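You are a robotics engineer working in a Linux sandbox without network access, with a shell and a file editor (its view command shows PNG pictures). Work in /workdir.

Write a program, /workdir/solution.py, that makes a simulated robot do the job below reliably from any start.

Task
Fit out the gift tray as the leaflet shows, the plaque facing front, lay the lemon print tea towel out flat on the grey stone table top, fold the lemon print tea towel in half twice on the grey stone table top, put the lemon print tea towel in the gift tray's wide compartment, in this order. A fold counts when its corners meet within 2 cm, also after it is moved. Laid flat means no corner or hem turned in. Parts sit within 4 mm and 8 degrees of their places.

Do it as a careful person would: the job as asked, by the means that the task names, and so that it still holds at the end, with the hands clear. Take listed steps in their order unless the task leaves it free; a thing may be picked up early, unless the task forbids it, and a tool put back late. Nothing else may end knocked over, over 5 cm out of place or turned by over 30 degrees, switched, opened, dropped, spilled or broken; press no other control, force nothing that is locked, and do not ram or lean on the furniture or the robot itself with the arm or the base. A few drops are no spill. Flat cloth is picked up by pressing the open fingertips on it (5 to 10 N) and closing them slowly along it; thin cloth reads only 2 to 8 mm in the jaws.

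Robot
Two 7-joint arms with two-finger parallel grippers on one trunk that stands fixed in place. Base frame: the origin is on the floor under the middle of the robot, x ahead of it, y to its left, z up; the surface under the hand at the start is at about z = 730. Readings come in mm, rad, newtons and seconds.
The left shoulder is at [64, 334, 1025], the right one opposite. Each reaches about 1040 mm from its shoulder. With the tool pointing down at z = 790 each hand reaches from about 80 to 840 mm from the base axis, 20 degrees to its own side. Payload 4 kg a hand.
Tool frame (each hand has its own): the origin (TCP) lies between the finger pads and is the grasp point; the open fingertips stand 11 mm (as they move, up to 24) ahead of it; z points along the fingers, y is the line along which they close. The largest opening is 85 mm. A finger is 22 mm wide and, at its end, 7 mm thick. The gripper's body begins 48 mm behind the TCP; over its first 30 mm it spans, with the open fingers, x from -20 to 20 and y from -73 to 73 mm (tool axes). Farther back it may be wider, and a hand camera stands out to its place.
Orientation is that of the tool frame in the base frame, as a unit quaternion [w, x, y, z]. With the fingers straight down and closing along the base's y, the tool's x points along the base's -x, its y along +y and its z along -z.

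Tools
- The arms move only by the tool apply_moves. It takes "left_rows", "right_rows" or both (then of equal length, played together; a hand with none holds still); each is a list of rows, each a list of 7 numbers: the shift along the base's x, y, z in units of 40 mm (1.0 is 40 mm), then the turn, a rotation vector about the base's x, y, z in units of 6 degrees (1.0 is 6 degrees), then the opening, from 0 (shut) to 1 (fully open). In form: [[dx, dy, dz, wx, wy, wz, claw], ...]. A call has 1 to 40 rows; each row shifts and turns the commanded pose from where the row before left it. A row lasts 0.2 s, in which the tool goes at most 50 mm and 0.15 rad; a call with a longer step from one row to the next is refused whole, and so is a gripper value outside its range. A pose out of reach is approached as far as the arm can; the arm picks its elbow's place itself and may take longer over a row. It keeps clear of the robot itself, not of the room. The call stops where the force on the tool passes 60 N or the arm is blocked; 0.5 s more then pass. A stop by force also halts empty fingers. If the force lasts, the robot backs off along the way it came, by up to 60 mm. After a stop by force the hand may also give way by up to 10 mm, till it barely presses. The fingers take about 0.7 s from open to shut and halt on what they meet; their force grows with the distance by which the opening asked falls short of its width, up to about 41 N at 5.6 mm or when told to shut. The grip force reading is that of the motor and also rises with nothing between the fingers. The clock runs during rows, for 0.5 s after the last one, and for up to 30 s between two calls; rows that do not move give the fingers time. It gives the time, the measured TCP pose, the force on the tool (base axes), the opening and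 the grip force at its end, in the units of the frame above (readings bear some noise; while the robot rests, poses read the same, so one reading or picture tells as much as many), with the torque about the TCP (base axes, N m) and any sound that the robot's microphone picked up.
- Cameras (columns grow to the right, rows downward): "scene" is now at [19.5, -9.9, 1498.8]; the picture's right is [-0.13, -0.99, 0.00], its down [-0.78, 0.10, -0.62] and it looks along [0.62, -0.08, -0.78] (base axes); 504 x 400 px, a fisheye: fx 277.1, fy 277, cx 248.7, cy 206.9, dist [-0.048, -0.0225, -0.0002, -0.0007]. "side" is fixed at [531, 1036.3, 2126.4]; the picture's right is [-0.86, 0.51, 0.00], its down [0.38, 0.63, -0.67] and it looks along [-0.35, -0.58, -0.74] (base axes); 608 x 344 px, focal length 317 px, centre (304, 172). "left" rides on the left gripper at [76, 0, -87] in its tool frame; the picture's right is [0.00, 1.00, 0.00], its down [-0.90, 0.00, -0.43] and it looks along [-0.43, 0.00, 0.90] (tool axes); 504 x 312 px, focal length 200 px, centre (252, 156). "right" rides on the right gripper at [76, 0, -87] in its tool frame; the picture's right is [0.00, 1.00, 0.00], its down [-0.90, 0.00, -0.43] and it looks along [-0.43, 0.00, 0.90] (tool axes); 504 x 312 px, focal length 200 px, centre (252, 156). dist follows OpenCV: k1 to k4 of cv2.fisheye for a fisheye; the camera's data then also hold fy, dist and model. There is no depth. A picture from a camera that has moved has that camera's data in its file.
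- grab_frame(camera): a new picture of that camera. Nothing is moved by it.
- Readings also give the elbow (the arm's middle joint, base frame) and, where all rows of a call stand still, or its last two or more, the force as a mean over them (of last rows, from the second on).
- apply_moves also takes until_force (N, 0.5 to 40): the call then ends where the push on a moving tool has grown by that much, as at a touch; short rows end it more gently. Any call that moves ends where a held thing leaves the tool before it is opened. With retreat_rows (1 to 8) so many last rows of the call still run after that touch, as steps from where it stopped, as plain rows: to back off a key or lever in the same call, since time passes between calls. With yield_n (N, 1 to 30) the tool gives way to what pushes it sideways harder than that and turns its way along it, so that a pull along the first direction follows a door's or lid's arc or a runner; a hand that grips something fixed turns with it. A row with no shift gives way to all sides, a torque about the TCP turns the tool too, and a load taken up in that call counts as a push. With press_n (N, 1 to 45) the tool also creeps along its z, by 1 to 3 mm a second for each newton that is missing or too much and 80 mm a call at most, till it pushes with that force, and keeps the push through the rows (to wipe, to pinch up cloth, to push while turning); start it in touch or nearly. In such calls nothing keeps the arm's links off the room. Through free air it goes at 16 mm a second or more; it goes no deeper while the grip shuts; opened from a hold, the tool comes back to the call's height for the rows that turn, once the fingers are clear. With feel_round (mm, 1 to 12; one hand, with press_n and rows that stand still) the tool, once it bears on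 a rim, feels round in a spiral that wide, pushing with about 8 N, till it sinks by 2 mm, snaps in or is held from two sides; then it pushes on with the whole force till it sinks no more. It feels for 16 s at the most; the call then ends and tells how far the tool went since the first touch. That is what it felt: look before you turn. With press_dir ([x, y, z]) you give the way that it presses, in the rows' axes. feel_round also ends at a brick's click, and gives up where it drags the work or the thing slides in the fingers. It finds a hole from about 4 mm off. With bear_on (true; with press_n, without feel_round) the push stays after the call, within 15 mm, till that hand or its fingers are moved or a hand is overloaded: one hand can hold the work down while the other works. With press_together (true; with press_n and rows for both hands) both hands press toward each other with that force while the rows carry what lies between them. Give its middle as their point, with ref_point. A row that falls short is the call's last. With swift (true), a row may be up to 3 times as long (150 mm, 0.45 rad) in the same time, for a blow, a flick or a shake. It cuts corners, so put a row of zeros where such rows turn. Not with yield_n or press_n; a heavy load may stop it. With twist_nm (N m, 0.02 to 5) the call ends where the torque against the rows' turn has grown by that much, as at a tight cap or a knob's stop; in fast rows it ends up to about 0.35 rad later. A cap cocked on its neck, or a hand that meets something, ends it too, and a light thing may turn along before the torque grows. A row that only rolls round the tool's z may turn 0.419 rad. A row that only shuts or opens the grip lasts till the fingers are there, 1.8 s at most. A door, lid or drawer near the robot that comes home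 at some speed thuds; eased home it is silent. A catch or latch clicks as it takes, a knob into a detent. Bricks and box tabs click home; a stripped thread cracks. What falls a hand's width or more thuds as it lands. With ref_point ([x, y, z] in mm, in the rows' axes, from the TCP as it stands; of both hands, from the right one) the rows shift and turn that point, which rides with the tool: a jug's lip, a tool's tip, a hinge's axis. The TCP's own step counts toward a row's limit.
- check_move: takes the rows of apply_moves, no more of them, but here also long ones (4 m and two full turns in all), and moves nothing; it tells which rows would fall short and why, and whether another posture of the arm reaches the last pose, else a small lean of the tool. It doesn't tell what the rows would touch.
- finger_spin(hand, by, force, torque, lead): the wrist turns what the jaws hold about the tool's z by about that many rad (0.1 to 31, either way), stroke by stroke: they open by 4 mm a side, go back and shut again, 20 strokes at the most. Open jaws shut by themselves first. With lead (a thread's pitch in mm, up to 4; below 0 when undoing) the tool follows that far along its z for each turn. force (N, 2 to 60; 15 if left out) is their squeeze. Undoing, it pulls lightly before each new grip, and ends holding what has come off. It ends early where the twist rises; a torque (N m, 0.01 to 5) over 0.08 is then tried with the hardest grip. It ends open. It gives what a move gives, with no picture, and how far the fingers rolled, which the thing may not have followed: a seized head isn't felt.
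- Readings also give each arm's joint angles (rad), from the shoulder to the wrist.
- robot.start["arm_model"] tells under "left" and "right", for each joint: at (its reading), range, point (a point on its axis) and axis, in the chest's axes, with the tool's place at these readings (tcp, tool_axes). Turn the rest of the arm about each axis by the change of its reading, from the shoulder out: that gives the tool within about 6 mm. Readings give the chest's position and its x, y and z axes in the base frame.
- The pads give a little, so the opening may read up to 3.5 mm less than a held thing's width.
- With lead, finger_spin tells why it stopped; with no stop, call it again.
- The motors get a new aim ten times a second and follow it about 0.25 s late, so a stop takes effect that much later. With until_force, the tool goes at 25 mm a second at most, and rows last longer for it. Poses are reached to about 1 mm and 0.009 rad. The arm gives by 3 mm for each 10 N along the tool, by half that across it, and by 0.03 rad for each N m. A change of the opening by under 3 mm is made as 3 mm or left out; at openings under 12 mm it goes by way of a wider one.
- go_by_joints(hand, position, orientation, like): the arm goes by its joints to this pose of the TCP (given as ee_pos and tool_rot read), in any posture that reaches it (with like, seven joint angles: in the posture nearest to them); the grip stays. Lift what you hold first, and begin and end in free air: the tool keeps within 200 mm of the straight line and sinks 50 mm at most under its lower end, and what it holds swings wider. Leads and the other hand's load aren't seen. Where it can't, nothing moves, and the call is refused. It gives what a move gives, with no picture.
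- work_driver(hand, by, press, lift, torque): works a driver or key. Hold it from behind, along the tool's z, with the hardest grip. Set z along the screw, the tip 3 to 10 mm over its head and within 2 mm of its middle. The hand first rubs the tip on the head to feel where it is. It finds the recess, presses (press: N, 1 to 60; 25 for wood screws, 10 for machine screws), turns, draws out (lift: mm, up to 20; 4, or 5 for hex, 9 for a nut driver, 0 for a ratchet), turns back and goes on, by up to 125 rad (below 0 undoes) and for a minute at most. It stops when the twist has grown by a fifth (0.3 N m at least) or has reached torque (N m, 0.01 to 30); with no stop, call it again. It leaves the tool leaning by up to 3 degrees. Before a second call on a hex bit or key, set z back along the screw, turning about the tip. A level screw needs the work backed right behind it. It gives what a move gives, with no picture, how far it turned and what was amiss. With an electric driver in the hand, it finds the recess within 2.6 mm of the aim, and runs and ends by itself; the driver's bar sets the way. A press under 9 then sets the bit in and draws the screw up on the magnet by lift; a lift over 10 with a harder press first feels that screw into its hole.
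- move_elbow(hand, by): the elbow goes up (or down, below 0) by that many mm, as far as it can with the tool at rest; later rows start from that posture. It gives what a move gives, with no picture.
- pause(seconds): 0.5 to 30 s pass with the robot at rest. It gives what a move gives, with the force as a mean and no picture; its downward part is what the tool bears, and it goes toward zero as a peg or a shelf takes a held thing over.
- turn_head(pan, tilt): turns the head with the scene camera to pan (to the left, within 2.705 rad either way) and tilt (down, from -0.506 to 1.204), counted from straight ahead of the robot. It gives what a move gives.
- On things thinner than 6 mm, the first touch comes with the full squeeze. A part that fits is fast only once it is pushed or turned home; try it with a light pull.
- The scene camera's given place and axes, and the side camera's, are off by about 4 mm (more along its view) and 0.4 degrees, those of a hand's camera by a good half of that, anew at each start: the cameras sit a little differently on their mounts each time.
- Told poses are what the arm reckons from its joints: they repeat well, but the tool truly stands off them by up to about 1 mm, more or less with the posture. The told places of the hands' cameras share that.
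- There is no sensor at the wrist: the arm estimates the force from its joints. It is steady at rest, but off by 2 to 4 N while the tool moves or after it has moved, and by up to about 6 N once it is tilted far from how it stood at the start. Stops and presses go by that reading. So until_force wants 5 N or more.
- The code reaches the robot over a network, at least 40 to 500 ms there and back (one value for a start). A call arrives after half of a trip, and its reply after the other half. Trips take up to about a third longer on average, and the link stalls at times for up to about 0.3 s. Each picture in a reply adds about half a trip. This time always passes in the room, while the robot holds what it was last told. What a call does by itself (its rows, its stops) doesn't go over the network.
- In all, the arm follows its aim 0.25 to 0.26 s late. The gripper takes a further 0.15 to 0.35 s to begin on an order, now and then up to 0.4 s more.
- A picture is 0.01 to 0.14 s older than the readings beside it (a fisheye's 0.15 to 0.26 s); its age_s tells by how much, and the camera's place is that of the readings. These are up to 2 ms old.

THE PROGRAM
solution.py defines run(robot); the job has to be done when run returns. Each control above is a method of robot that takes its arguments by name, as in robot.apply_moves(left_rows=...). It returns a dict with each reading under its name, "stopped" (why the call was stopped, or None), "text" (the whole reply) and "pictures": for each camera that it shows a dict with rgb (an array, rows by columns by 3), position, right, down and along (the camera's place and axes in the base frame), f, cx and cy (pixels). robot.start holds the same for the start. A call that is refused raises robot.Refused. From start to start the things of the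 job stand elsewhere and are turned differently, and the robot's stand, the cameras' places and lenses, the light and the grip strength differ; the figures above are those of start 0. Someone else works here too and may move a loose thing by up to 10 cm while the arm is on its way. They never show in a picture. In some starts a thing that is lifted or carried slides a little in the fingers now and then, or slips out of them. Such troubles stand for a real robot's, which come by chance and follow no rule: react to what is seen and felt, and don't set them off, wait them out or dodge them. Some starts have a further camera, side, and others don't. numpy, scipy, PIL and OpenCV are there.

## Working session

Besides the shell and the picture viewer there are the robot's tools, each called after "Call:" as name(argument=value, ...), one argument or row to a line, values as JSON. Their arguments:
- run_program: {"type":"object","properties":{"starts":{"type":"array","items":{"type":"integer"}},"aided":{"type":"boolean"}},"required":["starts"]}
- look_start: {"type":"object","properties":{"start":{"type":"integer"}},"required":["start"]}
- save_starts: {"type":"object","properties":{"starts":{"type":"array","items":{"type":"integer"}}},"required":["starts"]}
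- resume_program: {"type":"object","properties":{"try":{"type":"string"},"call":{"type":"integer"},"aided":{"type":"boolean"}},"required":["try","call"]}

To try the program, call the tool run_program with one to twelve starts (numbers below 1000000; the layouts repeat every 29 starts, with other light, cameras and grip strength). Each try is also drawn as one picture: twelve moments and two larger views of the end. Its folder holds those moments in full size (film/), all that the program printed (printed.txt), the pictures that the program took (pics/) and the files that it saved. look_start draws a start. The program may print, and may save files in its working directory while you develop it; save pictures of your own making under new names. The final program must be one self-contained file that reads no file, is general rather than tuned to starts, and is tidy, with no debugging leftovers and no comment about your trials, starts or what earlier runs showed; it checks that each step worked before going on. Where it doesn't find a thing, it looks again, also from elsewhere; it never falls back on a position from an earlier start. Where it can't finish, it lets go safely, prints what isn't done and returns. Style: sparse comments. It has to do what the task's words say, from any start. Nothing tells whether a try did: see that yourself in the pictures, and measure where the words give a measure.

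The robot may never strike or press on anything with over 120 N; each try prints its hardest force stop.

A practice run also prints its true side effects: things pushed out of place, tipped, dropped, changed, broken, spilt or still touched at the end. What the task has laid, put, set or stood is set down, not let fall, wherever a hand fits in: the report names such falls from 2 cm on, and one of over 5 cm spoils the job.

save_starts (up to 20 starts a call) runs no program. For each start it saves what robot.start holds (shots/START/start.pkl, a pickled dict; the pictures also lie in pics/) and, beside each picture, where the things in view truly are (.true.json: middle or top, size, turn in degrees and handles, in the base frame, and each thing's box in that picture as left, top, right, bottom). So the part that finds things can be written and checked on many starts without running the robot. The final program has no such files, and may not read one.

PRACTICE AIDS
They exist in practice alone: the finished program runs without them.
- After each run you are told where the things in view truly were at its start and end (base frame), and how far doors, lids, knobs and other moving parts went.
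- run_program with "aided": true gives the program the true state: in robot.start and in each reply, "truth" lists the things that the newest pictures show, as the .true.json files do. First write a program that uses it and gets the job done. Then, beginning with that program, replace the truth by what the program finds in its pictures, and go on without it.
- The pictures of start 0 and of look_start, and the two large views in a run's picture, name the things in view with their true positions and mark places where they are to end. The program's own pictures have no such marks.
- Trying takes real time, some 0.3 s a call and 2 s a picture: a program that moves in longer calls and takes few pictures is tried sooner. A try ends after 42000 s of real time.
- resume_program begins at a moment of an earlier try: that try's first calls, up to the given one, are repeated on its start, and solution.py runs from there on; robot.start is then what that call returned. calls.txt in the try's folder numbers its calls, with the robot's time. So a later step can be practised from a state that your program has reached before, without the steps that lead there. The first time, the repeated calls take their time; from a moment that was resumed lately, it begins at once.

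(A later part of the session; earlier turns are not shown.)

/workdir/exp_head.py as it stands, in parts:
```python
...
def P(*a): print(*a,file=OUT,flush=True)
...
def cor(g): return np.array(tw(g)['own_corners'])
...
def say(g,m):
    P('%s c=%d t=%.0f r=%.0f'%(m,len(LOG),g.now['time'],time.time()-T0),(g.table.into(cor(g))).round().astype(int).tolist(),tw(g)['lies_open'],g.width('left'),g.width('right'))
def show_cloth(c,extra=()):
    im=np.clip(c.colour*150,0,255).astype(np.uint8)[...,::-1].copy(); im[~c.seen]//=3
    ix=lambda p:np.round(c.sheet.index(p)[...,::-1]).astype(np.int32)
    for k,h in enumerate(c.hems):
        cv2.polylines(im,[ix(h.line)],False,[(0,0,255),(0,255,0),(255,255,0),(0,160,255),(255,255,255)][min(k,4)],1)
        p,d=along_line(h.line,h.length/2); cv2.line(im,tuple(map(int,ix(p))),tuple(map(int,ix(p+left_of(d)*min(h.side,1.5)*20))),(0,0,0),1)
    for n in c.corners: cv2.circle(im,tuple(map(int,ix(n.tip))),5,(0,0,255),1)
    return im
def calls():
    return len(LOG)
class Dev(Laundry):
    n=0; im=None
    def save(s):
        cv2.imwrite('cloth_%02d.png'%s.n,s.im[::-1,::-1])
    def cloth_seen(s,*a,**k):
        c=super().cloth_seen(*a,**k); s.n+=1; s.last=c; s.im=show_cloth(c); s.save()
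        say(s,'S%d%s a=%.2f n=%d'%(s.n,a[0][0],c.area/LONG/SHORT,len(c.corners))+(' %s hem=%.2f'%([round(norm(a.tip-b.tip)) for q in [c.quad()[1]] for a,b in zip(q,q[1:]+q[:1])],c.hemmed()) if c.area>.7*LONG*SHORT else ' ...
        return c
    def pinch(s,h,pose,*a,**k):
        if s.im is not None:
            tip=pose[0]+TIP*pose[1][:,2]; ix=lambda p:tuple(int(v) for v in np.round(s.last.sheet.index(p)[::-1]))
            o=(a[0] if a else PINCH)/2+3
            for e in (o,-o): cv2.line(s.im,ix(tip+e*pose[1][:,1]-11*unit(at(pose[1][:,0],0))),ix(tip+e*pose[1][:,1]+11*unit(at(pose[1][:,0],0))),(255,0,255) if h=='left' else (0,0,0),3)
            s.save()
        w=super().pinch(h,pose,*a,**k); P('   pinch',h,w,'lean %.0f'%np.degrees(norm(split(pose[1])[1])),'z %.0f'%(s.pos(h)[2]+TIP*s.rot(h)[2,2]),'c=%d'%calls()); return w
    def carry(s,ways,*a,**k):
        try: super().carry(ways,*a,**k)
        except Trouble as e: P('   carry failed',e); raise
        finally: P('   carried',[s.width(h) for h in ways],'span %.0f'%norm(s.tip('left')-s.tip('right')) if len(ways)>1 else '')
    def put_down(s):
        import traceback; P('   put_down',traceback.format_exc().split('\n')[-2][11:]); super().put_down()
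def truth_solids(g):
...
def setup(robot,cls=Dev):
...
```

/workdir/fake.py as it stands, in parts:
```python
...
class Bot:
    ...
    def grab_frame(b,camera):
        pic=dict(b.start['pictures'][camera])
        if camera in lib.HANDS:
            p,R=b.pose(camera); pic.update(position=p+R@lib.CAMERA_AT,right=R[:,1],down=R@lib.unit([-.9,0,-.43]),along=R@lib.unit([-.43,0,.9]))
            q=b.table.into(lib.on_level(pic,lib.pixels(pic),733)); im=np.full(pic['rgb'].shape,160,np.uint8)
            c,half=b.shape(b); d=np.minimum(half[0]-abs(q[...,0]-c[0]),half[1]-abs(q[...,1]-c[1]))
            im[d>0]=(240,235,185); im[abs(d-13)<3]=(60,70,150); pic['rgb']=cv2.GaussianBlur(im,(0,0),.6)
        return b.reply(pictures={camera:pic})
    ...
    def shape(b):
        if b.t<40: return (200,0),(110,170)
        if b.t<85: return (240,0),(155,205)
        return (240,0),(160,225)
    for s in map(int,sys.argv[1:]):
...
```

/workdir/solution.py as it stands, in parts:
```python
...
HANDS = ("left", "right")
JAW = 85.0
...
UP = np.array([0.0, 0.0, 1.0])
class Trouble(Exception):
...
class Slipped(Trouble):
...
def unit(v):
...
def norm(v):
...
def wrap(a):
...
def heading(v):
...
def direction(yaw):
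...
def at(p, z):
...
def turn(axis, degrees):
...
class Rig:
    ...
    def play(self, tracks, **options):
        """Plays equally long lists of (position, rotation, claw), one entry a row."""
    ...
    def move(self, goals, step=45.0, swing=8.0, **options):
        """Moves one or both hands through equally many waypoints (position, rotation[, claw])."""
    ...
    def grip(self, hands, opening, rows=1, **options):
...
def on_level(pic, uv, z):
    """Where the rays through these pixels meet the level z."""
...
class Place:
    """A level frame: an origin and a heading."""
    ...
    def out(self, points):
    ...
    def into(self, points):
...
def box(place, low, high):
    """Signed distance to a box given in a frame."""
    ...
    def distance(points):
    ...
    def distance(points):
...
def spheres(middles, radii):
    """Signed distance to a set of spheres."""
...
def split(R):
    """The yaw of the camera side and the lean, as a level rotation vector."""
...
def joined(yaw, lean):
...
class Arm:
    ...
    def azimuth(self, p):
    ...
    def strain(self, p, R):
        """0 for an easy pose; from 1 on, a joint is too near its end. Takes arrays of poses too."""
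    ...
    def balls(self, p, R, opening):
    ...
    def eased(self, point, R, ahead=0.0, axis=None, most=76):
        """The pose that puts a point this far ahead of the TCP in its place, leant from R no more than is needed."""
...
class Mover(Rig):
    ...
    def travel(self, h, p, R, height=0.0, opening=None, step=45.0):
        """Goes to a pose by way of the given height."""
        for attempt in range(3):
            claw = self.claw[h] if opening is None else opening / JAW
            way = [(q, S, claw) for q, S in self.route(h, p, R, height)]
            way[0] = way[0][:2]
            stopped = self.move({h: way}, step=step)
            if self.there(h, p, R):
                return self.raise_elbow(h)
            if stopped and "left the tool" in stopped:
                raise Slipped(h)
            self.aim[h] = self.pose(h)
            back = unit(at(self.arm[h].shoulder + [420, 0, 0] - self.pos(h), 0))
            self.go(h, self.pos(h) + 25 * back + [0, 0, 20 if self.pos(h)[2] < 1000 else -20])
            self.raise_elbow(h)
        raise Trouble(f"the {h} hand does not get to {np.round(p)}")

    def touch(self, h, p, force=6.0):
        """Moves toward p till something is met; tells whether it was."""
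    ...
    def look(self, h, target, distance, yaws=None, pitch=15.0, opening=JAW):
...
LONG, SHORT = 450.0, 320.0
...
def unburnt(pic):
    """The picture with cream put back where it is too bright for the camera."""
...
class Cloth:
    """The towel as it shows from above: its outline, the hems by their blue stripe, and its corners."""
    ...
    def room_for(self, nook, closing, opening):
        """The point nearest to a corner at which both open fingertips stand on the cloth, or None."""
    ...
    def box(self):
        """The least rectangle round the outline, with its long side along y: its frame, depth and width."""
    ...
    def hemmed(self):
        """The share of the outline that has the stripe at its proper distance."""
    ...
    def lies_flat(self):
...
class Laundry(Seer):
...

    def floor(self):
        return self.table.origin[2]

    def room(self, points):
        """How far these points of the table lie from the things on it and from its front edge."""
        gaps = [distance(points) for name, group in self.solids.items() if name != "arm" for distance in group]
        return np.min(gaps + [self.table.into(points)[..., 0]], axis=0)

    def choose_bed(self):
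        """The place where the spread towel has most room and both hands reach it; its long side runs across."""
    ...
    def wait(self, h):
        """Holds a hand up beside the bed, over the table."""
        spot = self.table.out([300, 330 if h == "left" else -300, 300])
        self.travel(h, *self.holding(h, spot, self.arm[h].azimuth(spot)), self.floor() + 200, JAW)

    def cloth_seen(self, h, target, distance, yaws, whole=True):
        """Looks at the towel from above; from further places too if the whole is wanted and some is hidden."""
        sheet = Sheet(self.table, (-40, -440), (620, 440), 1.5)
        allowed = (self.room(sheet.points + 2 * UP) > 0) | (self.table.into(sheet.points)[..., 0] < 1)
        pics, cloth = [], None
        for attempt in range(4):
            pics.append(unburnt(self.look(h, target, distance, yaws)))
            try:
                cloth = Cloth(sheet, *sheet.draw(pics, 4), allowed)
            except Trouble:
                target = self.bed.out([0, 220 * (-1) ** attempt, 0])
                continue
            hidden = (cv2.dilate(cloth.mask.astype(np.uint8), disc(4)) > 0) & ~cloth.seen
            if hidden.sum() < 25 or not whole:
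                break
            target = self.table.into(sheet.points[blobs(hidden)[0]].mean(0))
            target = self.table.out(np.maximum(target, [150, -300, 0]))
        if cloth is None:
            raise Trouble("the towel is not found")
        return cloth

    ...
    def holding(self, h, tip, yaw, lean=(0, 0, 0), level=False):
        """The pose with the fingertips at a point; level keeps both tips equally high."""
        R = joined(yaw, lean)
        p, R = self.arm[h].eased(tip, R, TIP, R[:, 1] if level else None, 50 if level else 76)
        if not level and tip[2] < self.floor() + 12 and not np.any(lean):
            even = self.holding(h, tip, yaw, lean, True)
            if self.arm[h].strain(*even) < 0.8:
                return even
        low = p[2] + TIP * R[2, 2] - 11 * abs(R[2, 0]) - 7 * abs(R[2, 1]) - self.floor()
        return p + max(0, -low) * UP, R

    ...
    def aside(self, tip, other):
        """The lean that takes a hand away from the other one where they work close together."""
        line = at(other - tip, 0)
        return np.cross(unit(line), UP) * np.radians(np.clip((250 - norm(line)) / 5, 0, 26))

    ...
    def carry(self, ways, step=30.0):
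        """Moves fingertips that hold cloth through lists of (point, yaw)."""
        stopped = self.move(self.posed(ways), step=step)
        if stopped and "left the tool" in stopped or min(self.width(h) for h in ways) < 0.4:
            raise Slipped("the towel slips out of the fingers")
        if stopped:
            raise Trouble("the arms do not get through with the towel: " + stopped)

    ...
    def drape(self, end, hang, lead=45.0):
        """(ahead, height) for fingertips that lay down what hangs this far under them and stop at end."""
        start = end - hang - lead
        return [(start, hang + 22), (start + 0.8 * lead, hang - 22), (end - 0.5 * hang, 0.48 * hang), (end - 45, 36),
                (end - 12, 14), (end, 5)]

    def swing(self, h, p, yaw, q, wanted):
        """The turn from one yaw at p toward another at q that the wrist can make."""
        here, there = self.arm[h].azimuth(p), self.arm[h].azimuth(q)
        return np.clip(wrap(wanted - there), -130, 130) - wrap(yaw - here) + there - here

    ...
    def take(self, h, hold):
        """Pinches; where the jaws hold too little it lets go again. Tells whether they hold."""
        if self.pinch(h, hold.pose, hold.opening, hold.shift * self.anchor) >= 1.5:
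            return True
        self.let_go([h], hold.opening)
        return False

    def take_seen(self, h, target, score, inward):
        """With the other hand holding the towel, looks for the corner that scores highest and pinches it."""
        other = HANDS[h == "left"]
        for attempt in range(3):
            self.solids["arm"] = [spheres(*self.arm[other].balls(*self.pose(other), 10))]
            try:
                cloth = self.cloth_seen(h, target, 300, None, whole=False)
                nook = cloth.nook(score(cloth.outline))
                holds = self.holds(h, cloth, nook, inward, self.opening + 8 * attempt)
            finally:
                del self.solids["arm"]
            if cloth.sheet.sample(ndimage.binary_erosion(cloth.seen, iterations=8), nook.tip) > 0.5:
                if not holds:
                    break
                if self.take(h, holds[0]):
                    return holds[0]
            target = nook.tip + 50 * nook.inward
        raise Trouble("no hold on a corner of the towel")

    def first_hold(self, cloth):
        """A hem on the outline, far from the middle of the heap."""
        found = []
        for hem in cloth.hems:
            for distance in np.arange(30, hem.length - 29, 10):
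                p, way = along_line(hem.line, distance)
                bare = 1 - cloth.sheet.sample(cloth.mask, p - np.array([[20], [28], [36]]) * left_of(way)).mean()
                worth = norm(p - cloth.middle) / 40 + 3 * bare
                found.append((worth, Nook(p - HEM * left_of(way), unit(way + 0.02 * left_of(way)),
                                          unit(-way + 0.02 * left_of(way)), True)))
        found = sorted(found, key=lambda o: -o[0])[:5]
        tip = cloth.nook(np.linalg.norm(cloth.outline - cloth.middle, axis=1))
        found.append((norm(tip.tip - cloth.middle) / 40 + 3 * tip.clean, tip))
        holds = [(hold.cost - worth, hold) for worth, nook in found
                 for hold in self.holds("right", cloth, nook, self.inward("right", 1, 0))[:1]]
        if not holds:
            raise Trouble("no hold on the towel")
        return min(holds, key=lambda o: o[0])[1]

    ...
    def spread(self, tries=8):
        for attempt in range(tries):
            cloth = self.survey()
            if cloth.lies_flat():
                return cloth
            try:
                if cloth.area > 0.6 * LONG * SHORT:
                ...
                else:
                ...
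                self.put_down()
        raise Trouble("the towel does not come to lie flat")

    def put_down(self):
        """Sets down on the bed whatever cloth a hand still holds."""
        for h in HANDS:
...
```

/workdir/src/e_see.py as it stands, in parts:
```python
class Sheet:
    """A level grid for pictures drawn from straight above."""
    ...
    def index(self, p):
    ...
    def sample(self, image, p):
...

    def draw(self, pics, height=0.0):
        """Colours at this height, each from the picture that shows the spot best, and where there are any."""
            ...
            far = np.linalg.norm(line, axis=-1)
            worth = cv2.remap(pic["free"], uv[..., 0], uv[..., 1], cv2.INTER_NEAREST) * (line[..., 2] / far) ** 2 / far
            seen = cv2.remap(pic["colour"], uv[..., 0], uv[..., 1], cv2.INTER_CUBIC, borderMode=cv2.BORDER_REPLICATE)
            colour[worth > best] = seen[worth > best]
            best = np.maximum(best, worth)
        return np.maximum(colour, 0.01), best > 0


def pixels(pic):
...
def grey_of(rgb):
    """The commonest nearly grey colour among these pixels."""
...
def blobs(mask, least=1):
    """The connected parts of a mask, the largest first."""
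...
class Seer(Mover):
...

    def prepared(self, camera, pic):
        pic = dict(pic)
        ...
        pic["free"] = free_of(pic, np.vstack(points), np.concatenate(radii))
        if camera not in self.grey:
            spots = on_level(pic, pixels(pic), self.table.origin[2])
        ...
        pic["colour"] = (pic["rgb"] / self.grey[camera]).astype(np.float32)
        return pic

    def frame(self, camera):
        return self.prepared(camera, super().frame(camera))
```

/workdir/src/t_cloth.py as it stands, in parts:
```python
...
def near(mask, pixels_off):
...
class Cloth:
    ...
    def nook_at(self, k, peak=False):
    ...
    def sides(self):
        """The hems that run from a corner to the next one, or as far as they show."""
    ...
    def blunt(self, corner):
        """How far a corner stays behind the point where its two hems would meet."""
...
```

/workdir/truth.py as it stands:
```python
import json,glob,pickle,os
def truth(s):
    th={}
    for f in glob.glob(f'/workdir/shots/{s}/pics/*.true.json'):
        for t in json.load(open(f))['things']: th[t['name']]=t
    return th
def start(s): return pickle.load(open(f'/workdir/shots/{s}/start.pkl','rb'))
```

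View /workdir/v/b.png

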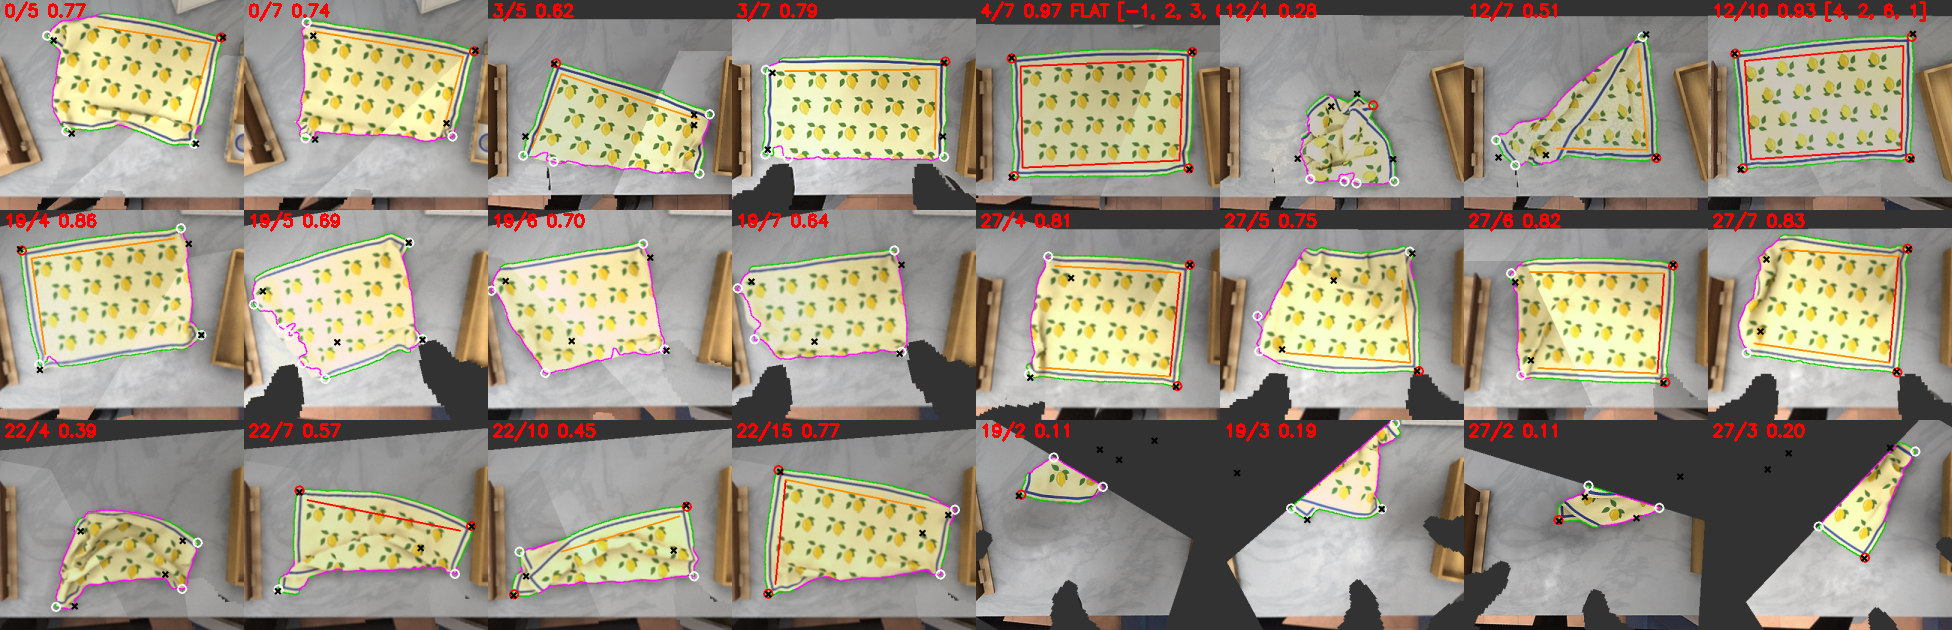

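```bash
cd /workdir; python - <<'E'
s=open('src/e_see.py').read()
s=s.replace('''            worth = cv2.remap(pic["free"], uv[..., 0], uv[..., 1], cv2.INTER_NEAREST) * (line[..., 2] / far) ** 2 / far
            seen = cv2.remap(pic["colour"], uv[..., 0], uv[..., 1], cv2.INTER_CUBIC, borderMode=cv2.BORDER_REPLICATE)
''','''            worth = cv2.remap(pic["free"], uv[..., 0], uv[..., 1], cv2.INTER_NEAREST) * (line[..., 2] / far) ** 2 / far
            seen = cv2.remap(pic["colour"], uv[..., 0], uv[..., 1], cv2.INTER_CUBIC, borderMode=cv2.BORDER_REPLICATE)
            if len(pics) > 1:
                worth /= 1 + 60 * np.maximum(self.glare(seen) - 1.08, 0)
''').replace('''    def draw(self, pics''','''    def glare(self, colour):
        return cv2.GaussianBlur(colour[..., 2], (0, 0), 16 / self.step)

    def draw(self, pics''')
a=s.index("        if camera not in self.grey:"); b=s.index("        return pic\n\n    def frame")
s=s[:a]+'''        spots = on_level(pic, pixels(pic)[::3, ::3], self.floor())
        bare = (box(self.table, (20, -570, -5), (600, 570, 5))(spots) < 0) & (self.room(spots + UP) > 20)
        rgb = pic["rgb"][::3, ::3][bare & (pic["free"][::3, ::3] > 0)]
        if camera not in self.grey:
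            self.grey[camera] = grey_of(rgb)
        colour = rgb / self.grey[camera]
        grey = colour[np.ptp(colour, axis=1) < 0.07 * colour[:, 1], 1]
        level = np.median(grey) if len(grey) > 500 else 1.0
        pic["colour"] = (pic["rgb"] / self.grey[camera] / level).astype(np.float32)
'''+s[b:]
s=s.replace('''    def prepared(self''','''    def floor(self):
        return self.table.origin[2]

    def room(self, points):
        """How far these points of the table lie from the things on it and from its front edge."""
        gaps = [distance(points) for name, group in self.solids.items() if name != "arm" for distance in group]
        return np.min(gaps + [self.table.into(points)[..., 0]], axis=0)

    def prepared(self''')
open('src/e_see.py','w').write(s)
E
cat > src/u_towel.py <<'E'


TIP = 23.0
PINCH = 46.0
DOWN = [0, 0, -1]


def other(h):
    return HANDS[h == "left"]


class Hold:
    """A way to pinch the towel at a tip, from where the hem that is to be held runs off along a way."""

    def __init__(self, nook, way, cost, pose, yaw, point, opening):
        self.nook, self.cost, self.pose, self.yaw, self.point, self.opening = nook, cost, pose, yaw, point, opening
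        closing = direction(yaw + 90)
        self.slide = opening / 2 * np.clip(2 * closing @ nook.inward, -1, 1)
        self.grasp = point + self.slide * closing
        self.inset = (self.grasp - nook.tip) @ way
        self.twist = yaw - heading(way)


class Laundry(Seer):
    """Spreads the towel."""

    bed = wide = deep = None
    opening, smooth, unslide = PINCH, 4, 1

    def best_bed(self, depth, width, turns):
        """The place where the spread towel has most room and both hands reach it."""
        a, b = np.meshgrid(np.linspace(-0.5, 0.5, 13), np.linspace(-0.5, 0.5, 13))
        rim = np.stack([a * depth, b * width, 0 * a + 2], -1)[np.maximum(abs(a), abs(b)) > 0.49]
        u, v = np.meshgrid(np.arange(depth / 2 + 20, 351, 10.0), np.arange(-120, 121, 5.0))
        middles, best = self.table.out(np.stack([u, v, 0 * u], -1).reshape(-1, 3)), (-np.inf, None)
        for yaw in self.table.yaw + np.arange(-turns, turns + 1, 5):
            R = turn(UP, yaw)
            score = np.minimum(self.room(middles[:, None] + rim @ R.T).min(1), 25)
            for h, side in zip(HANDS, (1, -1)):
                far = middles + R @ [depth / 2, side * width / 2, 0] - self.arm[h].shoulder
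                score -= np.maximum(np.linalg.norm(far[:, :2], axis=1) - 690, 0) ** 2 / 2500
            score -= abs(yaw - self.table.yaw) / 10 + np.abs(u.ravel() - 230) / 40 + np.abs(v.ravel()) / 100
            best = max(best, (score.max(), Place(middles[score.argmax()], yaw)), key=lambda o: o[0])
        return best[1]

    def choose_beds(self):
        self.bed = self.wide = self.best_bed(SHORT, LONG, 25)
        self.deep = self.best_bed(LONG, SHORT, 35)

    def wait(self, h):
        """Holds a hand up beside the bed, over the table."""
        spot = self.table.out([300, 330 if h == "left" else -300, 300])
        self.travel(h, *self.holding(h, spot, self.arm[h].azimuth(spot)), self.floor() + 200, JAW)

    def cloth_seen(self, h, target, distance, yaws, whole=True):
        """Looks at the towel from above; from further places too if the whole is wanted and some is not clear."""
        sheet = Sheet(self.table, (-40, -440), (620, 440), 1.5)
        allowed = (self.room(sheet.points + 2 * UP) > 0) | (self.table.into(sheet.points)[..., 0] < 1)
        pics, cloth = [], None
        for attempt in range(4):
            pics.append(unburnt(self.look(h, target, distance, yaws)))
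            try:
                cloth = Cloth(sheet, *sheet.draw(pics, 3), allowed)
            except Trouble:
                target = self.bed.out([0, 220 * (-1) ** attempt, 0])
                continue
            rim = near(cloth.mask, 4) & (cloth.depth < 6)
            hidden = rim & (~cloth.seen | (sheet.glare(cloth.colour) > 1.17) & (attempt == 0))
            if hidden.sum() < 25 or not whole:
                break
            target = self.table.into(sheet.points[blobs(hidden)[0]].mean(0))
            target = self.table.out(np.clip(target, [130, -220, 0], [450, 160, 0]))
        if cloth is None:
            raise Trouble("the towel is not found")
        return cloth

    def survey(self, target=None, distance=440.0):
        self.wait("left")
        yaws = self.bed.yaw + np.array([90, -90, 60, -60, 0] if self.bed is self.deep else [0, -15, 15])
        return self.cloth_seen("right", self.bed.origin if target is None else target, distance, yaws)

    def holding(self, h, tip, yaw, lean=(0, 0, 0), level=False):
        """The pose with the fingertips at a point; level keeps both tips equally high."""
        R = joined(yaw, lean)
        p, R = self.arm[h].eased(tip, R, TIP, R[:, 1] if level else None, 50 if level else 76)
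        if not level and tip[2] < self.floor() + 12:
            even = self.holding(h, tip, yaw, R[:, 1] * (R[:, 1] @ lean), True)
            if self.arm[h].strain(*even) < 0.8:
                return even
        low = p[2] + TIP * R[2, 2] - 11 * abs(R[2, 0]) - 7 * abs(R[2, 1]) - self.floor()
        return p + max(0, -low) * UP, R

    def pinch_cost(self, h, tip, yaw, opening=PINCH, lean=(0, 0, 0)):
        p, R = self.holding(h, at(tip, self.floor()), yaw, lean, level=True)
        if R[2, 0] < -0.5:
            return np.inf, (p, R)
        return self.cost(h, p, R, opening, room=15) + 3 * (1 + R[2, 2]), (p, R)

    def aside(self, tip, neighbour):
        """The lean that takes a hand away from the other one where they work close together."""
        line = at(neighbour - tip, 0)
        return np.cross(unit(line), UP) * np.radians(np.clip((250 - norm(line)) / 5, 0, 26))

    def pinch(self, h, pose, opening=PINCH, slide=0.0, force=7.0):
        """Pinches the cloth under this pose, sliding along the jaws' line; gives the thickness between the jaws."""
        p, R = pose
        self.travel(h, p + 28 * UP, R, self.floor() + 110, opening)
        self.touch(h, p - 14 * UP)
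        p, shift = at(p, self.aim[h][0][2]), -slide * R[:, 1]
        rows = [(p + min(1.3 * t, 1) * shift, R, (1 - t) * opening / JAW) for t in np.linspace(0, 1, 6)]
        self.play({h: rows + rows[-1:] * 2}, press_n=force, press_dir=DOWN)
        return self.width(h)

    def let_go(self, hands, opening=PINCH, holds=None):
        """Opens at the table and lifts clear; given the holds, it strokes their ridges out as it opens."""
        even = [h for h in hands if holds and self.smooth and abs(self.aim[h][1][2, 1]) < 0.05]
        if even:
            rows = {h: [(self.aim[h][0] + slid * self.unslide * holds[h].slide * self.aim[h][1][:, 1], self.aim[h][1], t * opening / JAW)
                        for t, slid in zip((0, 0, 0, 0.33, 0.67, 1, 1, 1), (0, 0, 0, 0, 0.2, 0.5, 0.8, 1))] for h in even}
            self.play(rows, press_n=self.smooth, press_dir=DOWN)
        if len(even) < len(hands):
            self.grip([h for h in hands if h not in even], opening, rows=2)
        self.move({h: [(self.aim[h][0] + rise * UP, None) for rise in (15, 90)] for h in hands}, step=25)

    def posed(self, ways):
        if len(ways) == 1:
            return {h: [self.holding(h, *stop) for stop in way] for h, way in ways.items()}
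        return {h: [self.holding(h, tip, yaw, self.aside(tip, far)) for (tip, yaw), (far, _) in zip(ways[h], ways[other(h)])]
                for h in HANDS}

    def carry(self, ways, step=30.0):
        """Moves fingertips that hold cloth through lists of (point, yaw)."""
        stopped = self.move(self.posed(ways), step=step)
        if stopped and "left the tool" in stopped or min(self.width(h) for h in ways) < 0.4:
            raise Slipped("the towel slips out of the fingers")
        if stopped:
            raise Trouble("the arms do not get through with the towel: " + stopped)

    def tip(self, h):
        p, R = self.aim[h]
        return p + TIP * R[:, 2]

    def drape(self, end, hang, lead=45.0):
        """(ahead, height) for fingertips that lay down what hangs this far under them and stop at end."""
        start = end - hang - lead
        return [(start, hang + 22), (start + 0.8 * lead, hang - 22), (end - 0.5 * hang, 0.48 * hang), (end - 45, 36),
                (end - 12, 14), (end, 5)]

    def swing(self, h, p, yaw, q, wanted):
        """The turn from one yaw at p toward another at q that the wrist can make."""
        here, there = self.arm[h].azimuth(p), self.arm[h].azimuth(q)
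        return np.clip(wrap(wanted - there), -140, 140) - wrap(yaw - here) + there - here

    def two_hand_ways(self, tips, yaws, twists, span, lay, path):
        """From the pinches up to the hang and down along the path; twists are the yaws from the line to the other hand."""
        line, middle = tips["left"] - tips["right"], (tips["left"] + tips["right"]) / 2
        now = wrap(heading(line) - 90)
        then = wrap(lay.yaw) if abs(wrap(lay.yaw)) < 90 else wrap(lay.yaw + 180)
        top, ways = lay.out([path[0][0], 0, path[0][1]]), {h: [] for h in HANDS}
        stops = [(middle + t * (top - middle), t, rise) for t, rise in ((0, 0.2), (0.25, 0.55), (0.5, 0.8), (0.75, 0.95))]
        for centre, t, rise in stops + [(lay.out([ahead, 0, height]), 1, 1) for ahead, height in path]:
            for h, side in zip(HANDS, (1, -1)):
                z = centre[2] if t == 1 else tips[h][2] + rise * (top[2] - tips[h][2])
                width = norm(line[:2]) + t * t * (span - norm(line[:2]))
                goal = lay.out([path[-1][0], 0, 0]) + side * span / 2 * direction(90 + then)
                yaw = yaws[h] + t * self.swing(h, tips[h], yaws[h], goal, then - 90 * side + twists[h])
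                ways[h].append((at(centre + side * width / 2 * direction(90 + now + t * (then - now)), z), yaw))
        return ways

    def way_cost(self, ways):
        poses = self.posed(ways)
        cost = max(self.cost(h, p, R, 10, room=15) + 1 + R[2, 2] for h in ways for p, R in poses[h])
        if len(ways) > 1 and cost < np.inf:
            gap = min(self.apart(dict(zip(ways, pair))) for pair in zip(*poses.values()))
            cost += np.inf if gap < 12 else max(0, 1 - gap / 50)
        return cost

    def holds(self, h, cloth, nook, way, opening=None, margin=2.0):
        """The ways for a hand to pinch at a tip, the best first; the jaws should close along the given way."""
        opening, found = opening or self.opening, []
        for skew in (0, -12, 12, -25, 25, 90, 75, 105, -40, 40, 60, 120):
            closing = heading(way) + skew
            point = cloth.room_for(nook, direction(closing), opening, margin)
            for yaw in (closing + 90, closing - 90) if point is not None else ():
                first = wrap(yaw - self.arm[h].azimuth(point))
                last = wrap(yaw - heading(way) + (-90 if h == "left" else 90) - self.arm[h].azimuth(self.wide.origin))
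                cost, pose = self.pinch_cost(h, point, yaw, opening)
                cost += min(abs(skew) / 30, 2) + norm(point - nook.tip) / 40
                cost += (max(abs(first), abs(last)) / 150) ** 4 + abs(first - last) / 200
                if cost < np.inf:
                    found.append(Hold(nook, way, cost, pose, yaw, point, opening))
        return sorted(found, key=lambda hold: hold.cost)

    def take(self, h, hold, force=7.0):
        """Pinches; where the jaws hold too little it lets go again. Tells whether they hold."""
        if self.pinch(h, hold.pose, hold.opening, hold.slide, force) >= 1.5:
            return True
        self.let_go([h], hold.opening)
        return False

    def take_seen(self, h, target, score, hem=True):
        """With the other hand holding the towel, looks for the tip that scores highest and pinches it."""
        misses = 0
        for attempt in range(4):
            self.solids["arm"] = [spheres(*self.arm[other(h)].balls(*self.pose(other(h)), 10))]
            try:
                cloth = self.cloth_seen(h, target, 300, None, whole=False)
                nook = cloth.nook(score(cloth.outline))
                toward = unit(at(self.tip(other(h)) - nook.tip, 0))
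                edges = sorted((nook.onward, nook.back), key=lambda edge: -edge @ toward)
                holds = self.holds(h, cloth, nook, edges[misses == 1 and not hem], self.opening + 7 * misses, 2 + 3 * misses)
            finally:
                del self.solids["arm"]
            if cloth.sheet.sample(ndimage.binary_erosion(cloth.seen, iterations=8), nook.tip) > 0.5:
                if not holds:
                    break
                hold = holds[0]
                hold.slide *= 1 - 0.5 * (misses > 0)
                if not hem:
                    hold.twist = hold.yaw - heading(nook.inward)
                if self.take(h, hold, 7 + 3 * (misses > 0)):
                    return hold
                misses += 1
            target = nook.tip + 50 * nook.inward
        raise Trouble("no hold on a corner of the towel")

    def first_hold(self, cloth):
        """A corner or a hem on the outline, far from the middle of the heap."""
        far = np.linalg.norm(cloth.outline - cloth.middle, axis=1)
        nooks = cloth.tips + [cloth.nook_at(k) for k in np.flatnonzero(cloth.hemmed & (abs(cloth.bend) < 25))[::12]]
        worths = [far[nook.index] / 40 + 2 * cloth.hemmed[nook.index] + nook.true for nook in nooks]
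        found = []
        for k in np.argsort(worths)[::-1][:5]:
            for way, sense in ((nooks[k].onward, 1), (nooks[k].back, -1)):
                hem = cloth.hemmed[(nooks[k].index + sense * np.arange(20)) % len(far)].mean()
                found += [(hold.cost - worths[k] - hem, hold) for hold in self.holds("right", cloth, nooks[k], way, 54, 4)[:1]]
        if not found:
            raise Trouble("no hold on the towel")
        hold = min(found, key=lambda o: o[0])[1]
        hold.twist = hold.yaw - heading(hold.nook.inward)
        return hold

    def laying(self, tips, yaws, holds, span, bed, sense, path=None):
        """The ways for hands that lay the hanging towel on a bed, moving away from the robot (sense 1) or toward it."""
        hang = (LONG if bed is self.deep else SHORT) - 12
        lay = Place(bed.origin, bed.yaw + 90 - 90 * sense)
        return self.two_hand_ways(tips, yaws, {h: holds[h].twist for h in HANDS}, span, lay, path or self.drape(hang / 2 - 4, hang))

    def lay(self, holds, span, bed, sense, path=None):
        self.bed = bed
        self.carry(self.laying({h: self.tip(h) for h in HANDS}, {h: split(self.aim[h][1])[0] for h in HANDS},
                               holds, span, bed, sense, path))

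    def open_up(self, cloth):
        """From a heap: the lowest point of the hanging towel is a corner; hung from both holds, so is the lowest again."""
        holds, self.bed = {"right": self.first_hold(cloth)}, self.wide
        if not self.take("right", holds["right"]):
            return
        a, b = self.bed.out([-70, 175, 0]), self.bed.out([70, -215, 0])
        p, yaw = self.tip("right"), holds["right"].yaw
        swing = self.swing("right", p, yaw, b, self.bed.yaw + 90 + holds["right"].twist)
        way = [(p, 230, 0), (a, 560, 0.5), (a, 500, 0.5), (a + 0.25 * (b - a), 410, 0.6), (b, 190, 1)]
        self.carry({"right": [(at(q, self.floor() + z), yaw + t * swing) for q, z, t in way]}, 36)
        holds["left"] = self.take_seen("left", a + 0.25 * (b - a), lambda rim: rim @ unit(a - b), hem=False)
        span = min(norm(self.tip("left") - self.tip("right")), 440)
        self.lay(holds, span, self.wide, 1, self.drape(150, 270, 60)[:-1])
        self.let_go(["right"])
        trailing = lambda rim: self.wide.into(rim) @ [-1, -0.25, 0]
        holds["right"] = self.take_seen("right", self.wide.out([-60, -40, 0]), trailing)
        apart = norm(self.tip("left") - holds["right"].nook.tip) + norm(holds["left"].grasp - holds["left"].nook.tip)
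        span = min(norm(self.tip("left") - self.tip("right")) + 10, LONG - 100)
        self.lay(holds, span, self.deep if apart < SHORT + 25 else self.wide, -1)
        self.let_go(HANDS, holds=holds)

    def plans(self, cloth):
        """The ways to hang the towel from one of its hems and lay it down anew, the best first."""
        found = []
        for side in cloth.sides():
            bed = self.deep if side.short else self.wide
            ends = [(side.first, side.first.onward), (side.last, side.last.back)]
            for sense in (1, -1):
                ends = ends[::-1]
                if ends[0][0].tip[1] < ends[1][0].tip[1] - 0.55 * side.length:
                    continue
                options = [self.holds(h, cloth, *end)[:2] for h, end in zip(HANDS, ends)]
                for pair in ((a, b) for a in options[0] for b in options[1]):
                    holds = dict(zip(HANDS, pair))
                    whole = (SHORT if side.short else LONG) if side.corners == 2 else 0
                    length = np.clip(whole - 6, norm(side.first.tip - side.last.tip), side.length + 25)
                    span = length - pair[0].inset - pair[1].inset
                    cost = self.way_cost(self.laying({h: holds[h].grasp for h in HANDS}, {h: holds[h].yaw for h in HANDS},
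                                                     holds, span, bed, sense))
                    if self.apart({h: holds[h].pose for h in HANDS}) < 20:
                        continue
                    cost += (pair[0].cost + pair[1].cost) / 2 - 6 * side.corners - side.length / 60
                    cost += sum(max(cloth.blunt(nook), 3) for nook, _ in ends if nook.true) / 5
                    found.append((cost, holds, span, bed, sense))
        return sorted((plan for plan in found if plan[0] < np.inf), key=lambda plan: plan[0])

    def shake_out(self, holds, span, bed, sense):
        if not self.take("right", holds["right"]):
            return
        if not self.take("left", holds["left"]):
            nook, inset = holds["left"].nook, holds["left"].inset
            nearest = lambda rim: -rim @ nook.inward - np.linalg.norm(rim - nook.tip, axis=1) / 2
            holds["left"] = self.take_seen("left", nook.tip + 50 * nook.inward, nearest)
            span += inset - holds["left"].inset
        self.lay(holds, span, bed, sense)
        self.let_go(HANDS, holds=holds)

    def spread(self, tries=12):
        for attempt in range(tries):
            cloth = self.survey()
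            if cloth.lies_flat():
                return cloth
            try:
                plans = self.plans(cloth) if cloth.area > 0.4 * LONG * SHORT else []
                if plans:
                    self.shake_out(*plans[0][1:])
                else:
                    self.open_up(cloth)
            except Trouble:
                self.put_down()
        raise Trouble("the towel does not come to lie flat")

    def put_down(self):
        """Sets down on the bed whatever cloth a hand still holds."""
        for h in HANDS:
            self.aim[h] = self.pose(h)
        holding = [h for h in HANDS if 0.4 < self.width(h) < 20]
        for h in HANDS:
            if h not in holding:
                self.wait(h)
        if holding:
            spots = {h: self.wide.out([0, side * 130 * (len(holding) - 1), 20]) for h, side in zip(HANDS, (1, -1))}
            ways = {h: [(at(spots[h], max(self.tip(h)[2], self.floor() + 150)), split(self.aim[h][1])[0])] for h in holding}
            self.move(self.posed({h: way + [(spots[h], way[0][1])] for h, way in ways.items()}), step=30)
            self.let_go(holding)
        self.bed = self.wide
E
cat > src/v_fold.py <<'E'


class Folder(Laundry):
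    """Folds the spread towel: lifted along its middle line, the halves hang evenly and are laid down together."""

    def fold_plans(self, frame, size, axis, opening, single=False):
        """Ways to lift the ridge that runs along this axis of the frame, and to lay the halves to either side."""
        ridge, found = frame.R[:, axis], []
        reach, hang = size[axis] / 2 - 16, size[1 - axis] / 2 - opening / 2
        for end in (1,) if single else (1, -1):
            tips = {"right": frame.origin} if single else \
                {h: frame.origin + side * end * reach * ridge for h, side in zip(HANDS, (1, -1))}
            if not single and end * ridge[1] < -0.55:
                continue
            yaws, poses, cost = {}, {}, 0
            for h in tips:
                lean = (0, 0, 0) if single else self.aside(tips[h], tips[other(h)])
                options = [(*self.pinch_cost(h, tips[h], yaw, opening, lean), yaw) for yaw in heading(ridge) + np.array([0, 180])]
                inward = lambda o: 0 if single or reach > 130 else 2 * (direction(o[2]) @ (tips[other(h)] - tips[h]) > 0)
                price, poses[h], yaws[h] = min(options, key=lambda o: o[0] + inward(o))
                cost += price
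            for sense in (1, -1):
                lay = Place(frame.origin, heading(ridge) + 90 * sense)
                path = [(0, 0.5 * hang), (-10, hang + 10)] + self.drape(hang / 2 - opening / 4, hang)
                ways = {h: [(tips[h] + lay.R @ [ahead, 0, height], yaws[h]) for ahead, height in path] for h in tips}
                found.append((cost + self.way_cost(ways) + 0.3 * lay.R[0, 0], poses, ways, lay))
        return sorted((plan for plan in found if plan[0] < np.inf), key=lambda plan: plan[0])

    def fold(self, frame, size, axis, opening, single=False, least=1.5):
        plans = self.fold_plans(frame, size, axis, opening, single)
        if not plans:
            raise Trouble("the hands do not reach the fold")
        _, poses, ways, lay = plans[0]
        for h in sorted(poses, reverse=True):
            if self.pinch(h, poses[h], opening, force=8) < least:
                self.let_go([o for o in poses if self.width(o) < 20], opening)
                return None
        self.carry(ways, 22)
        self.let_go(list(poses), 26)
        return lay
E
python - <<'E'
s=open('/workdir/exp_head.py').read()
a=s.index("def show_cloth"); b=s.index("def calls")
s=s[:a]+'''def show_cloth(c,extra=()):
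    im=np.clip(c.colour*150,0,255).astype(np.uint8)[...,::-1].copy(); im[~c.seen]//=3
    ix=lambda p:tuple(int(v) for v in np.round(c.sheet.index(p)[::-1]))
    for p,h in zip(c.outline,c.hemmed):
        if not h: cv2.circle(im,ix(p),1,(255,0,255),-1)
    for n in c.tips: cv2.circle(im,ix(n.tip),7,(0,0,255) if n.true else (255,255,255),2)
    for p in extra: cv2.drawMarker(im,ix(np.array(p)),(0,0,0),cv2.MARKER_TILTED_CROSS,9,1)
    return im
'''+s[b:]
s=s.replace("class Dev(Laundry)","class Dev(Folder)").replace("s.im=show_cloth(c)","s.im=show_cloth(c,cor(s))")
a=s.index("        say(s,'S%d"); b=s.index("        return c\n")
s=s[:a]+'''        q=c.corners; say(s,'S%d%s a=%.2f n=%d'%(s.n,a[0][0],c.area/LONG/SHORT,len(q))+(' %s %s hem=%.2f'%([round(norm(a.tip-b.tip)) for a,b in zip(q,q[1:]+q[:1])],[round(c.blunt(k)) for k in q],c.hemmed.mean()) if len(q)==4 else ''))
'''+s[b:]
s=s.replace("(255,0,255) if h=='left' else (0,0,0),3","(255,0,0) if h=='left' else (0,0,0),3")
s=s.replace("    def put_down(s):","""    def shake_out(s,holds,span,bed,sense):
        P('   shake',{1:'away',-1:'toward'}[sense],'deep' if bed is s.deep else 'wide',[int(holds[h].nook.true) for h in HANDS]); super().shake_out(holds,span,bed,sense)
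    def put_down(s):""").replace("[-500:]","[-350:]")
open('/workdir/exp_head.py','w').write(s)
E
cat > x1.py <<'E'
def gaps(g):
    c=cor(g)[:,:2]; return [round(norm(c[i]-c[j])) for i,j in ((0,3),(1,2),(0,1),(2,3),(0,2),(1,3))]
@guarded
def run(robot):
    g=setup(robot)
    g.unslide=g.key%2; g.opening=(46,52)[g.key//2%2]
    g.frame('scene'); truth_solids(g); g.choose_beds(); P('key',g.key,'unslide',g.unslide,g.opening,'beds',[(g.table.into(b.origin)[:2].round().tolist(),round(b.yaw-g.table.yaw)) for b in (g.wide,g.deep)])
    cloth=g.spread(7)
    P('FLAT')
    frame,size=cloth.box()
    for k in range(2):
        if g.fold(frame,size,1,50): break
    P('FOLD1',gaps(g))
    cloth=g.survey(); frame,size=cloth.box(); P('   size',size.round(),gaps(g))
    op=(50,64,78)[g.key%3]
    single=g.key//3%3>0 or not g.fold_plans(frame,size,0,op)
    g.fold(frame,size,0,op,single); P('FOLD2',op,single,gaps(g))
    cloth=g.survey(distance=300); P('   size',cloth.box()[1].round(),gaps(g))
E
sed -i 's/return (240,0),(160,225)/return (240,0),((160,225) if b.t<135 else (80,225))/' fake.py
cat src/[a-y]_*.py exp_head.py x1.py > solution.py; sed -i "s/im\[abs(d-13)<3\]=(60,70,150);/im[abs(d-13)<3]=(60,70,150); im[(d>30)\&(np.hypot(q[...,0]%70-35,q[...,1]%70-35)<13)]=(230,210,40);/" fake.py; V=2500 python fake.py 8 4 | cut -c1-150 | sed 's/\[\[.*//' | tr '\n' '|' | sed 's/   / /g; s/pinch //g; s/ z 730 c=[0-9]*//g'
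```

```text
start 8 sim 176 cpu 5.7|key 63 unslide 1 52 beds [([230.0, -0.0], 0), ([245.0, -0.0], 0)]|S1r a=0.53 n=4 [215, 338, 213, 338] [3, 3, 3, 3] hem=1.00 c=4 t=12 r=1 | shake toward deep [1, 1]| right 2.7 lean 0| left 2.7 lean 0| carried [2.7, 2.7] span 220|S2r a=0.89 n=4 [305, 406, 305, 408] [1, 3, 3, 3] hem=1.00 c=19 t=48 r=2 | shake away wide [1, 1]| right 2.7 lean 0| left 2.7 lean 0| carried [2.7, 2.7] span 317|S3r a=0.89 n=4 [303, 407, 305, 406] [3, 2, 2, 3] hem=1.00 c=31 t=79 r=3 | shake away wide [1, 1]| right 2.7 lean 0| left 2.7 lean 0| carried [2.7, 2.7] span 317|S4r a=1.01 n=4 [315, 443, 315, 447] [3, 4, 3, 3] hem=1.00 c=43 t=110 r=5 |FLAT| right 2.7 lean 0| left 2.7 lean 0| carried [2.7, 2.7] span 419|FOLD1 [54, 249, 165, 206, 211, 216]|S5r a=0.50 n=4 [154, 446, 156, 446] [3, 3, 3, 2] hem=1.00 c=55 t=139 r=5 | size [159. 451.] [54, 249, 165, 206, 211, 216]| right 2.7 lean 21 z 734 c=58| left 2.7 lean 11 z 732 c=61| carried [2.7, 2.7] span 127|FOLD2 50 False [54, 249, 165, 206, 211, 216]|S6r a=0.50 n=4 [154, 446, 155, 447] [3, 3, 2, 2] hem=1.00 c=67 t=176 r=6 | size [159. 450.] [54, 249, 165, 206, 211, 216]||start 4 sim 156 cpu 5.4|key 394 unslide 0 52 beds [([220.0, 10.0], 0), ([295.0, 70.0], 15)]|S1r a=0.52 n=4 [217, 335, 216, 333] [3, 3, 3, 3] hem=1.00 c=4 t=11 r=1 | shake toward deep [1, 1]| right 2.7 lean 0| left 2.7 lean 0| carried [2.7, 2.7] span 219|S2r a=0.89 n=4 [304, 406, 303, 408] [3, 3, 3, 4] hem=1.00 c=19 t=51 r=2 | shake toward wide [1, 1]| right 2.7 lean 0| left 2.7 lean 0| carried [2.7, 2.7] span 321|S3r a=0.89 n=4 [303, 407, 302, 408] [2, 4, 4, 2] hem=1.00 c=31 t=81 r=3 | shake toward wide [1, 1]| right 2.7 lean 0| left 2.7 lean 0| carried [2.7, 2.7] span 318|S4r a=1.01 n=4 [314, 443, 317, 446] [4, 3, 4, 3] hem=1.00 c=43 t=111 r=5 |FLAT|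 right 2.7 lean 0| left 2.7 lean 0| carried [2.7, 2.7] span 419|FOLD1 [64, 240, 166, 180, 196, 223]|S5r a=0.50 n=4 [153, 446, 154, 445] [4, 4, 4, 3] hem=1.00 c=55 t=138 r=5 | size [159. 451.] [64, 240, 166, 180, 196, 223]| right 2.7 lean 0| carried [2.7] |FOLD2 64 True [64, 240, 166, 180, 196, 223]|S6r a=0.50 n=4 [154, 446, 155, 447] [3, 3, 2, 2] hem=1.00 c=64 t=156 r=5 | size [159. 450.] [64, 240, 166, 180, 196, 223]||
```

```bash
cd /workdir; sed -i 's/if b.t<40: return (200,0),(110,170)/if b.t<40: return (200,0),(90,150)/' fake.py; V=700 python fake.py 22 6 | cut -c1-150 | sed 's/\[\[.*//' | tr '\n' '|' | sed 's/   / /g; s/pinch //g; s/ z 730 c=[0-9]*//g' | cut -c1-1500; head -c 900 /tmp/fk/out.txt
```

```text
start 22 sim 152 cpu 4.9|], [125, 85, 1], [130, -165, 1], [279, -40, 1]] 0.3 85.0 85.0|FLAT| right 2.7 lean 0| left 2.7 lean 0| carried [2.7, 2.7] span 419|FOLD1 [47, 251, 154, 194, 205, 199]|S7r a=1.01 n=4 [316, 445, 314, 447] [3, 4, 3, 3] hem=1.00 c=57 t=133 r=5 | size [321. 451.] [47, 251, 154, 194, 205, 199]| right 2.7 lean 0| carried [2.7] |FOLD2 78 True [47, 251, 154, 194, 205, 199]|S8r a=0.50 n=4 [155, 445, 155, 446] [4, 4, 3, 3] hem=1.00 c=66 t=152 r=5 | size [160. 451.] [47, 251, 154, 194, 205, 199]||start 6 sim 160 cpu 5.1|85.0 85.0|FLAT| right 2.7 lean 0| left 2.7 lean 0| carried [2.7, 2.7] span 419|FOLD1 [89, 236, 162, 197, 205, 244]|S6r a=1.01 n=4 [314, 447, 314, 445] [4, 6, 2, 3] hem=1.00 c=55 t=133 r=5 | size [321. 451.] [89, 236, 162, 197, 205, 244]| right 2.7 lean 0| left 2.7 lean 4 z 731 c=61| carried [2.7, 2.7] span 289|FOLD2 78 False [89, 236, 162, 197, 205, 244]|S7r a=0.50 n=4 [154, 442, 155, 446] [3, 5, 3, 3] hem=1.00 c=67 t=160 r=5 | size [160. 451.] [89, 236, 162, 197, 205, 244]||
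key 101 unslide 1 46 beds [([220.0, 10.0], 5), ([245.0, 0.0], 0)]
S1r a=0.38 n=4 [177, 296, 175, 293] [4, 3, 2, 3] hem=1.00 c=4 t=12 r=1 [[254, -15, 1], [117, 73, 1], [112, -163, 1], [296, -92, 1]] 0.3 85.0 85.0
   pinch right 2.7 lean 0 z 730 c=7
   carried [2.7] 
S2l a=0.37 n=3 c=10 t=29 r=2 [[254, -15, 1], [117, 73, 1], [112, -163, 1], [296, -92, 1]] 0.3 85.0 2.7
   pinch left 2.7 lean 0 z 730 c=13
   carried [2.7, 2.7] span 396
S3r a=0.62 n=2 c=18 t=46 r=2 [[254, -15, 1], [117, 73, 1], [112, -163, 1], [296, -92, 1]] 0.3 2.7 85.0
   pinch right 2.7 lean 2 z 730 c=21
   carried [2.7, 2.7] span 350
S4r a=0.89 n=4 [306, 406, 302, 405] [3, 3, 3, 4] hem=1.00 c=27 t=69 r=2 [[254, -15, 1], [117, 73, 1], [112, -163, 1], [296, -92, 1]] 0.3 85.0 85.0
   shake away wide [1, 1]
   pinch right 2.7 lean 0 z 730 c=30
   pinch left 2.7 lean 0 z 730 c=33
   carried [2.7, 2.7] span 329
S5r a=1.01 n=4 [
```

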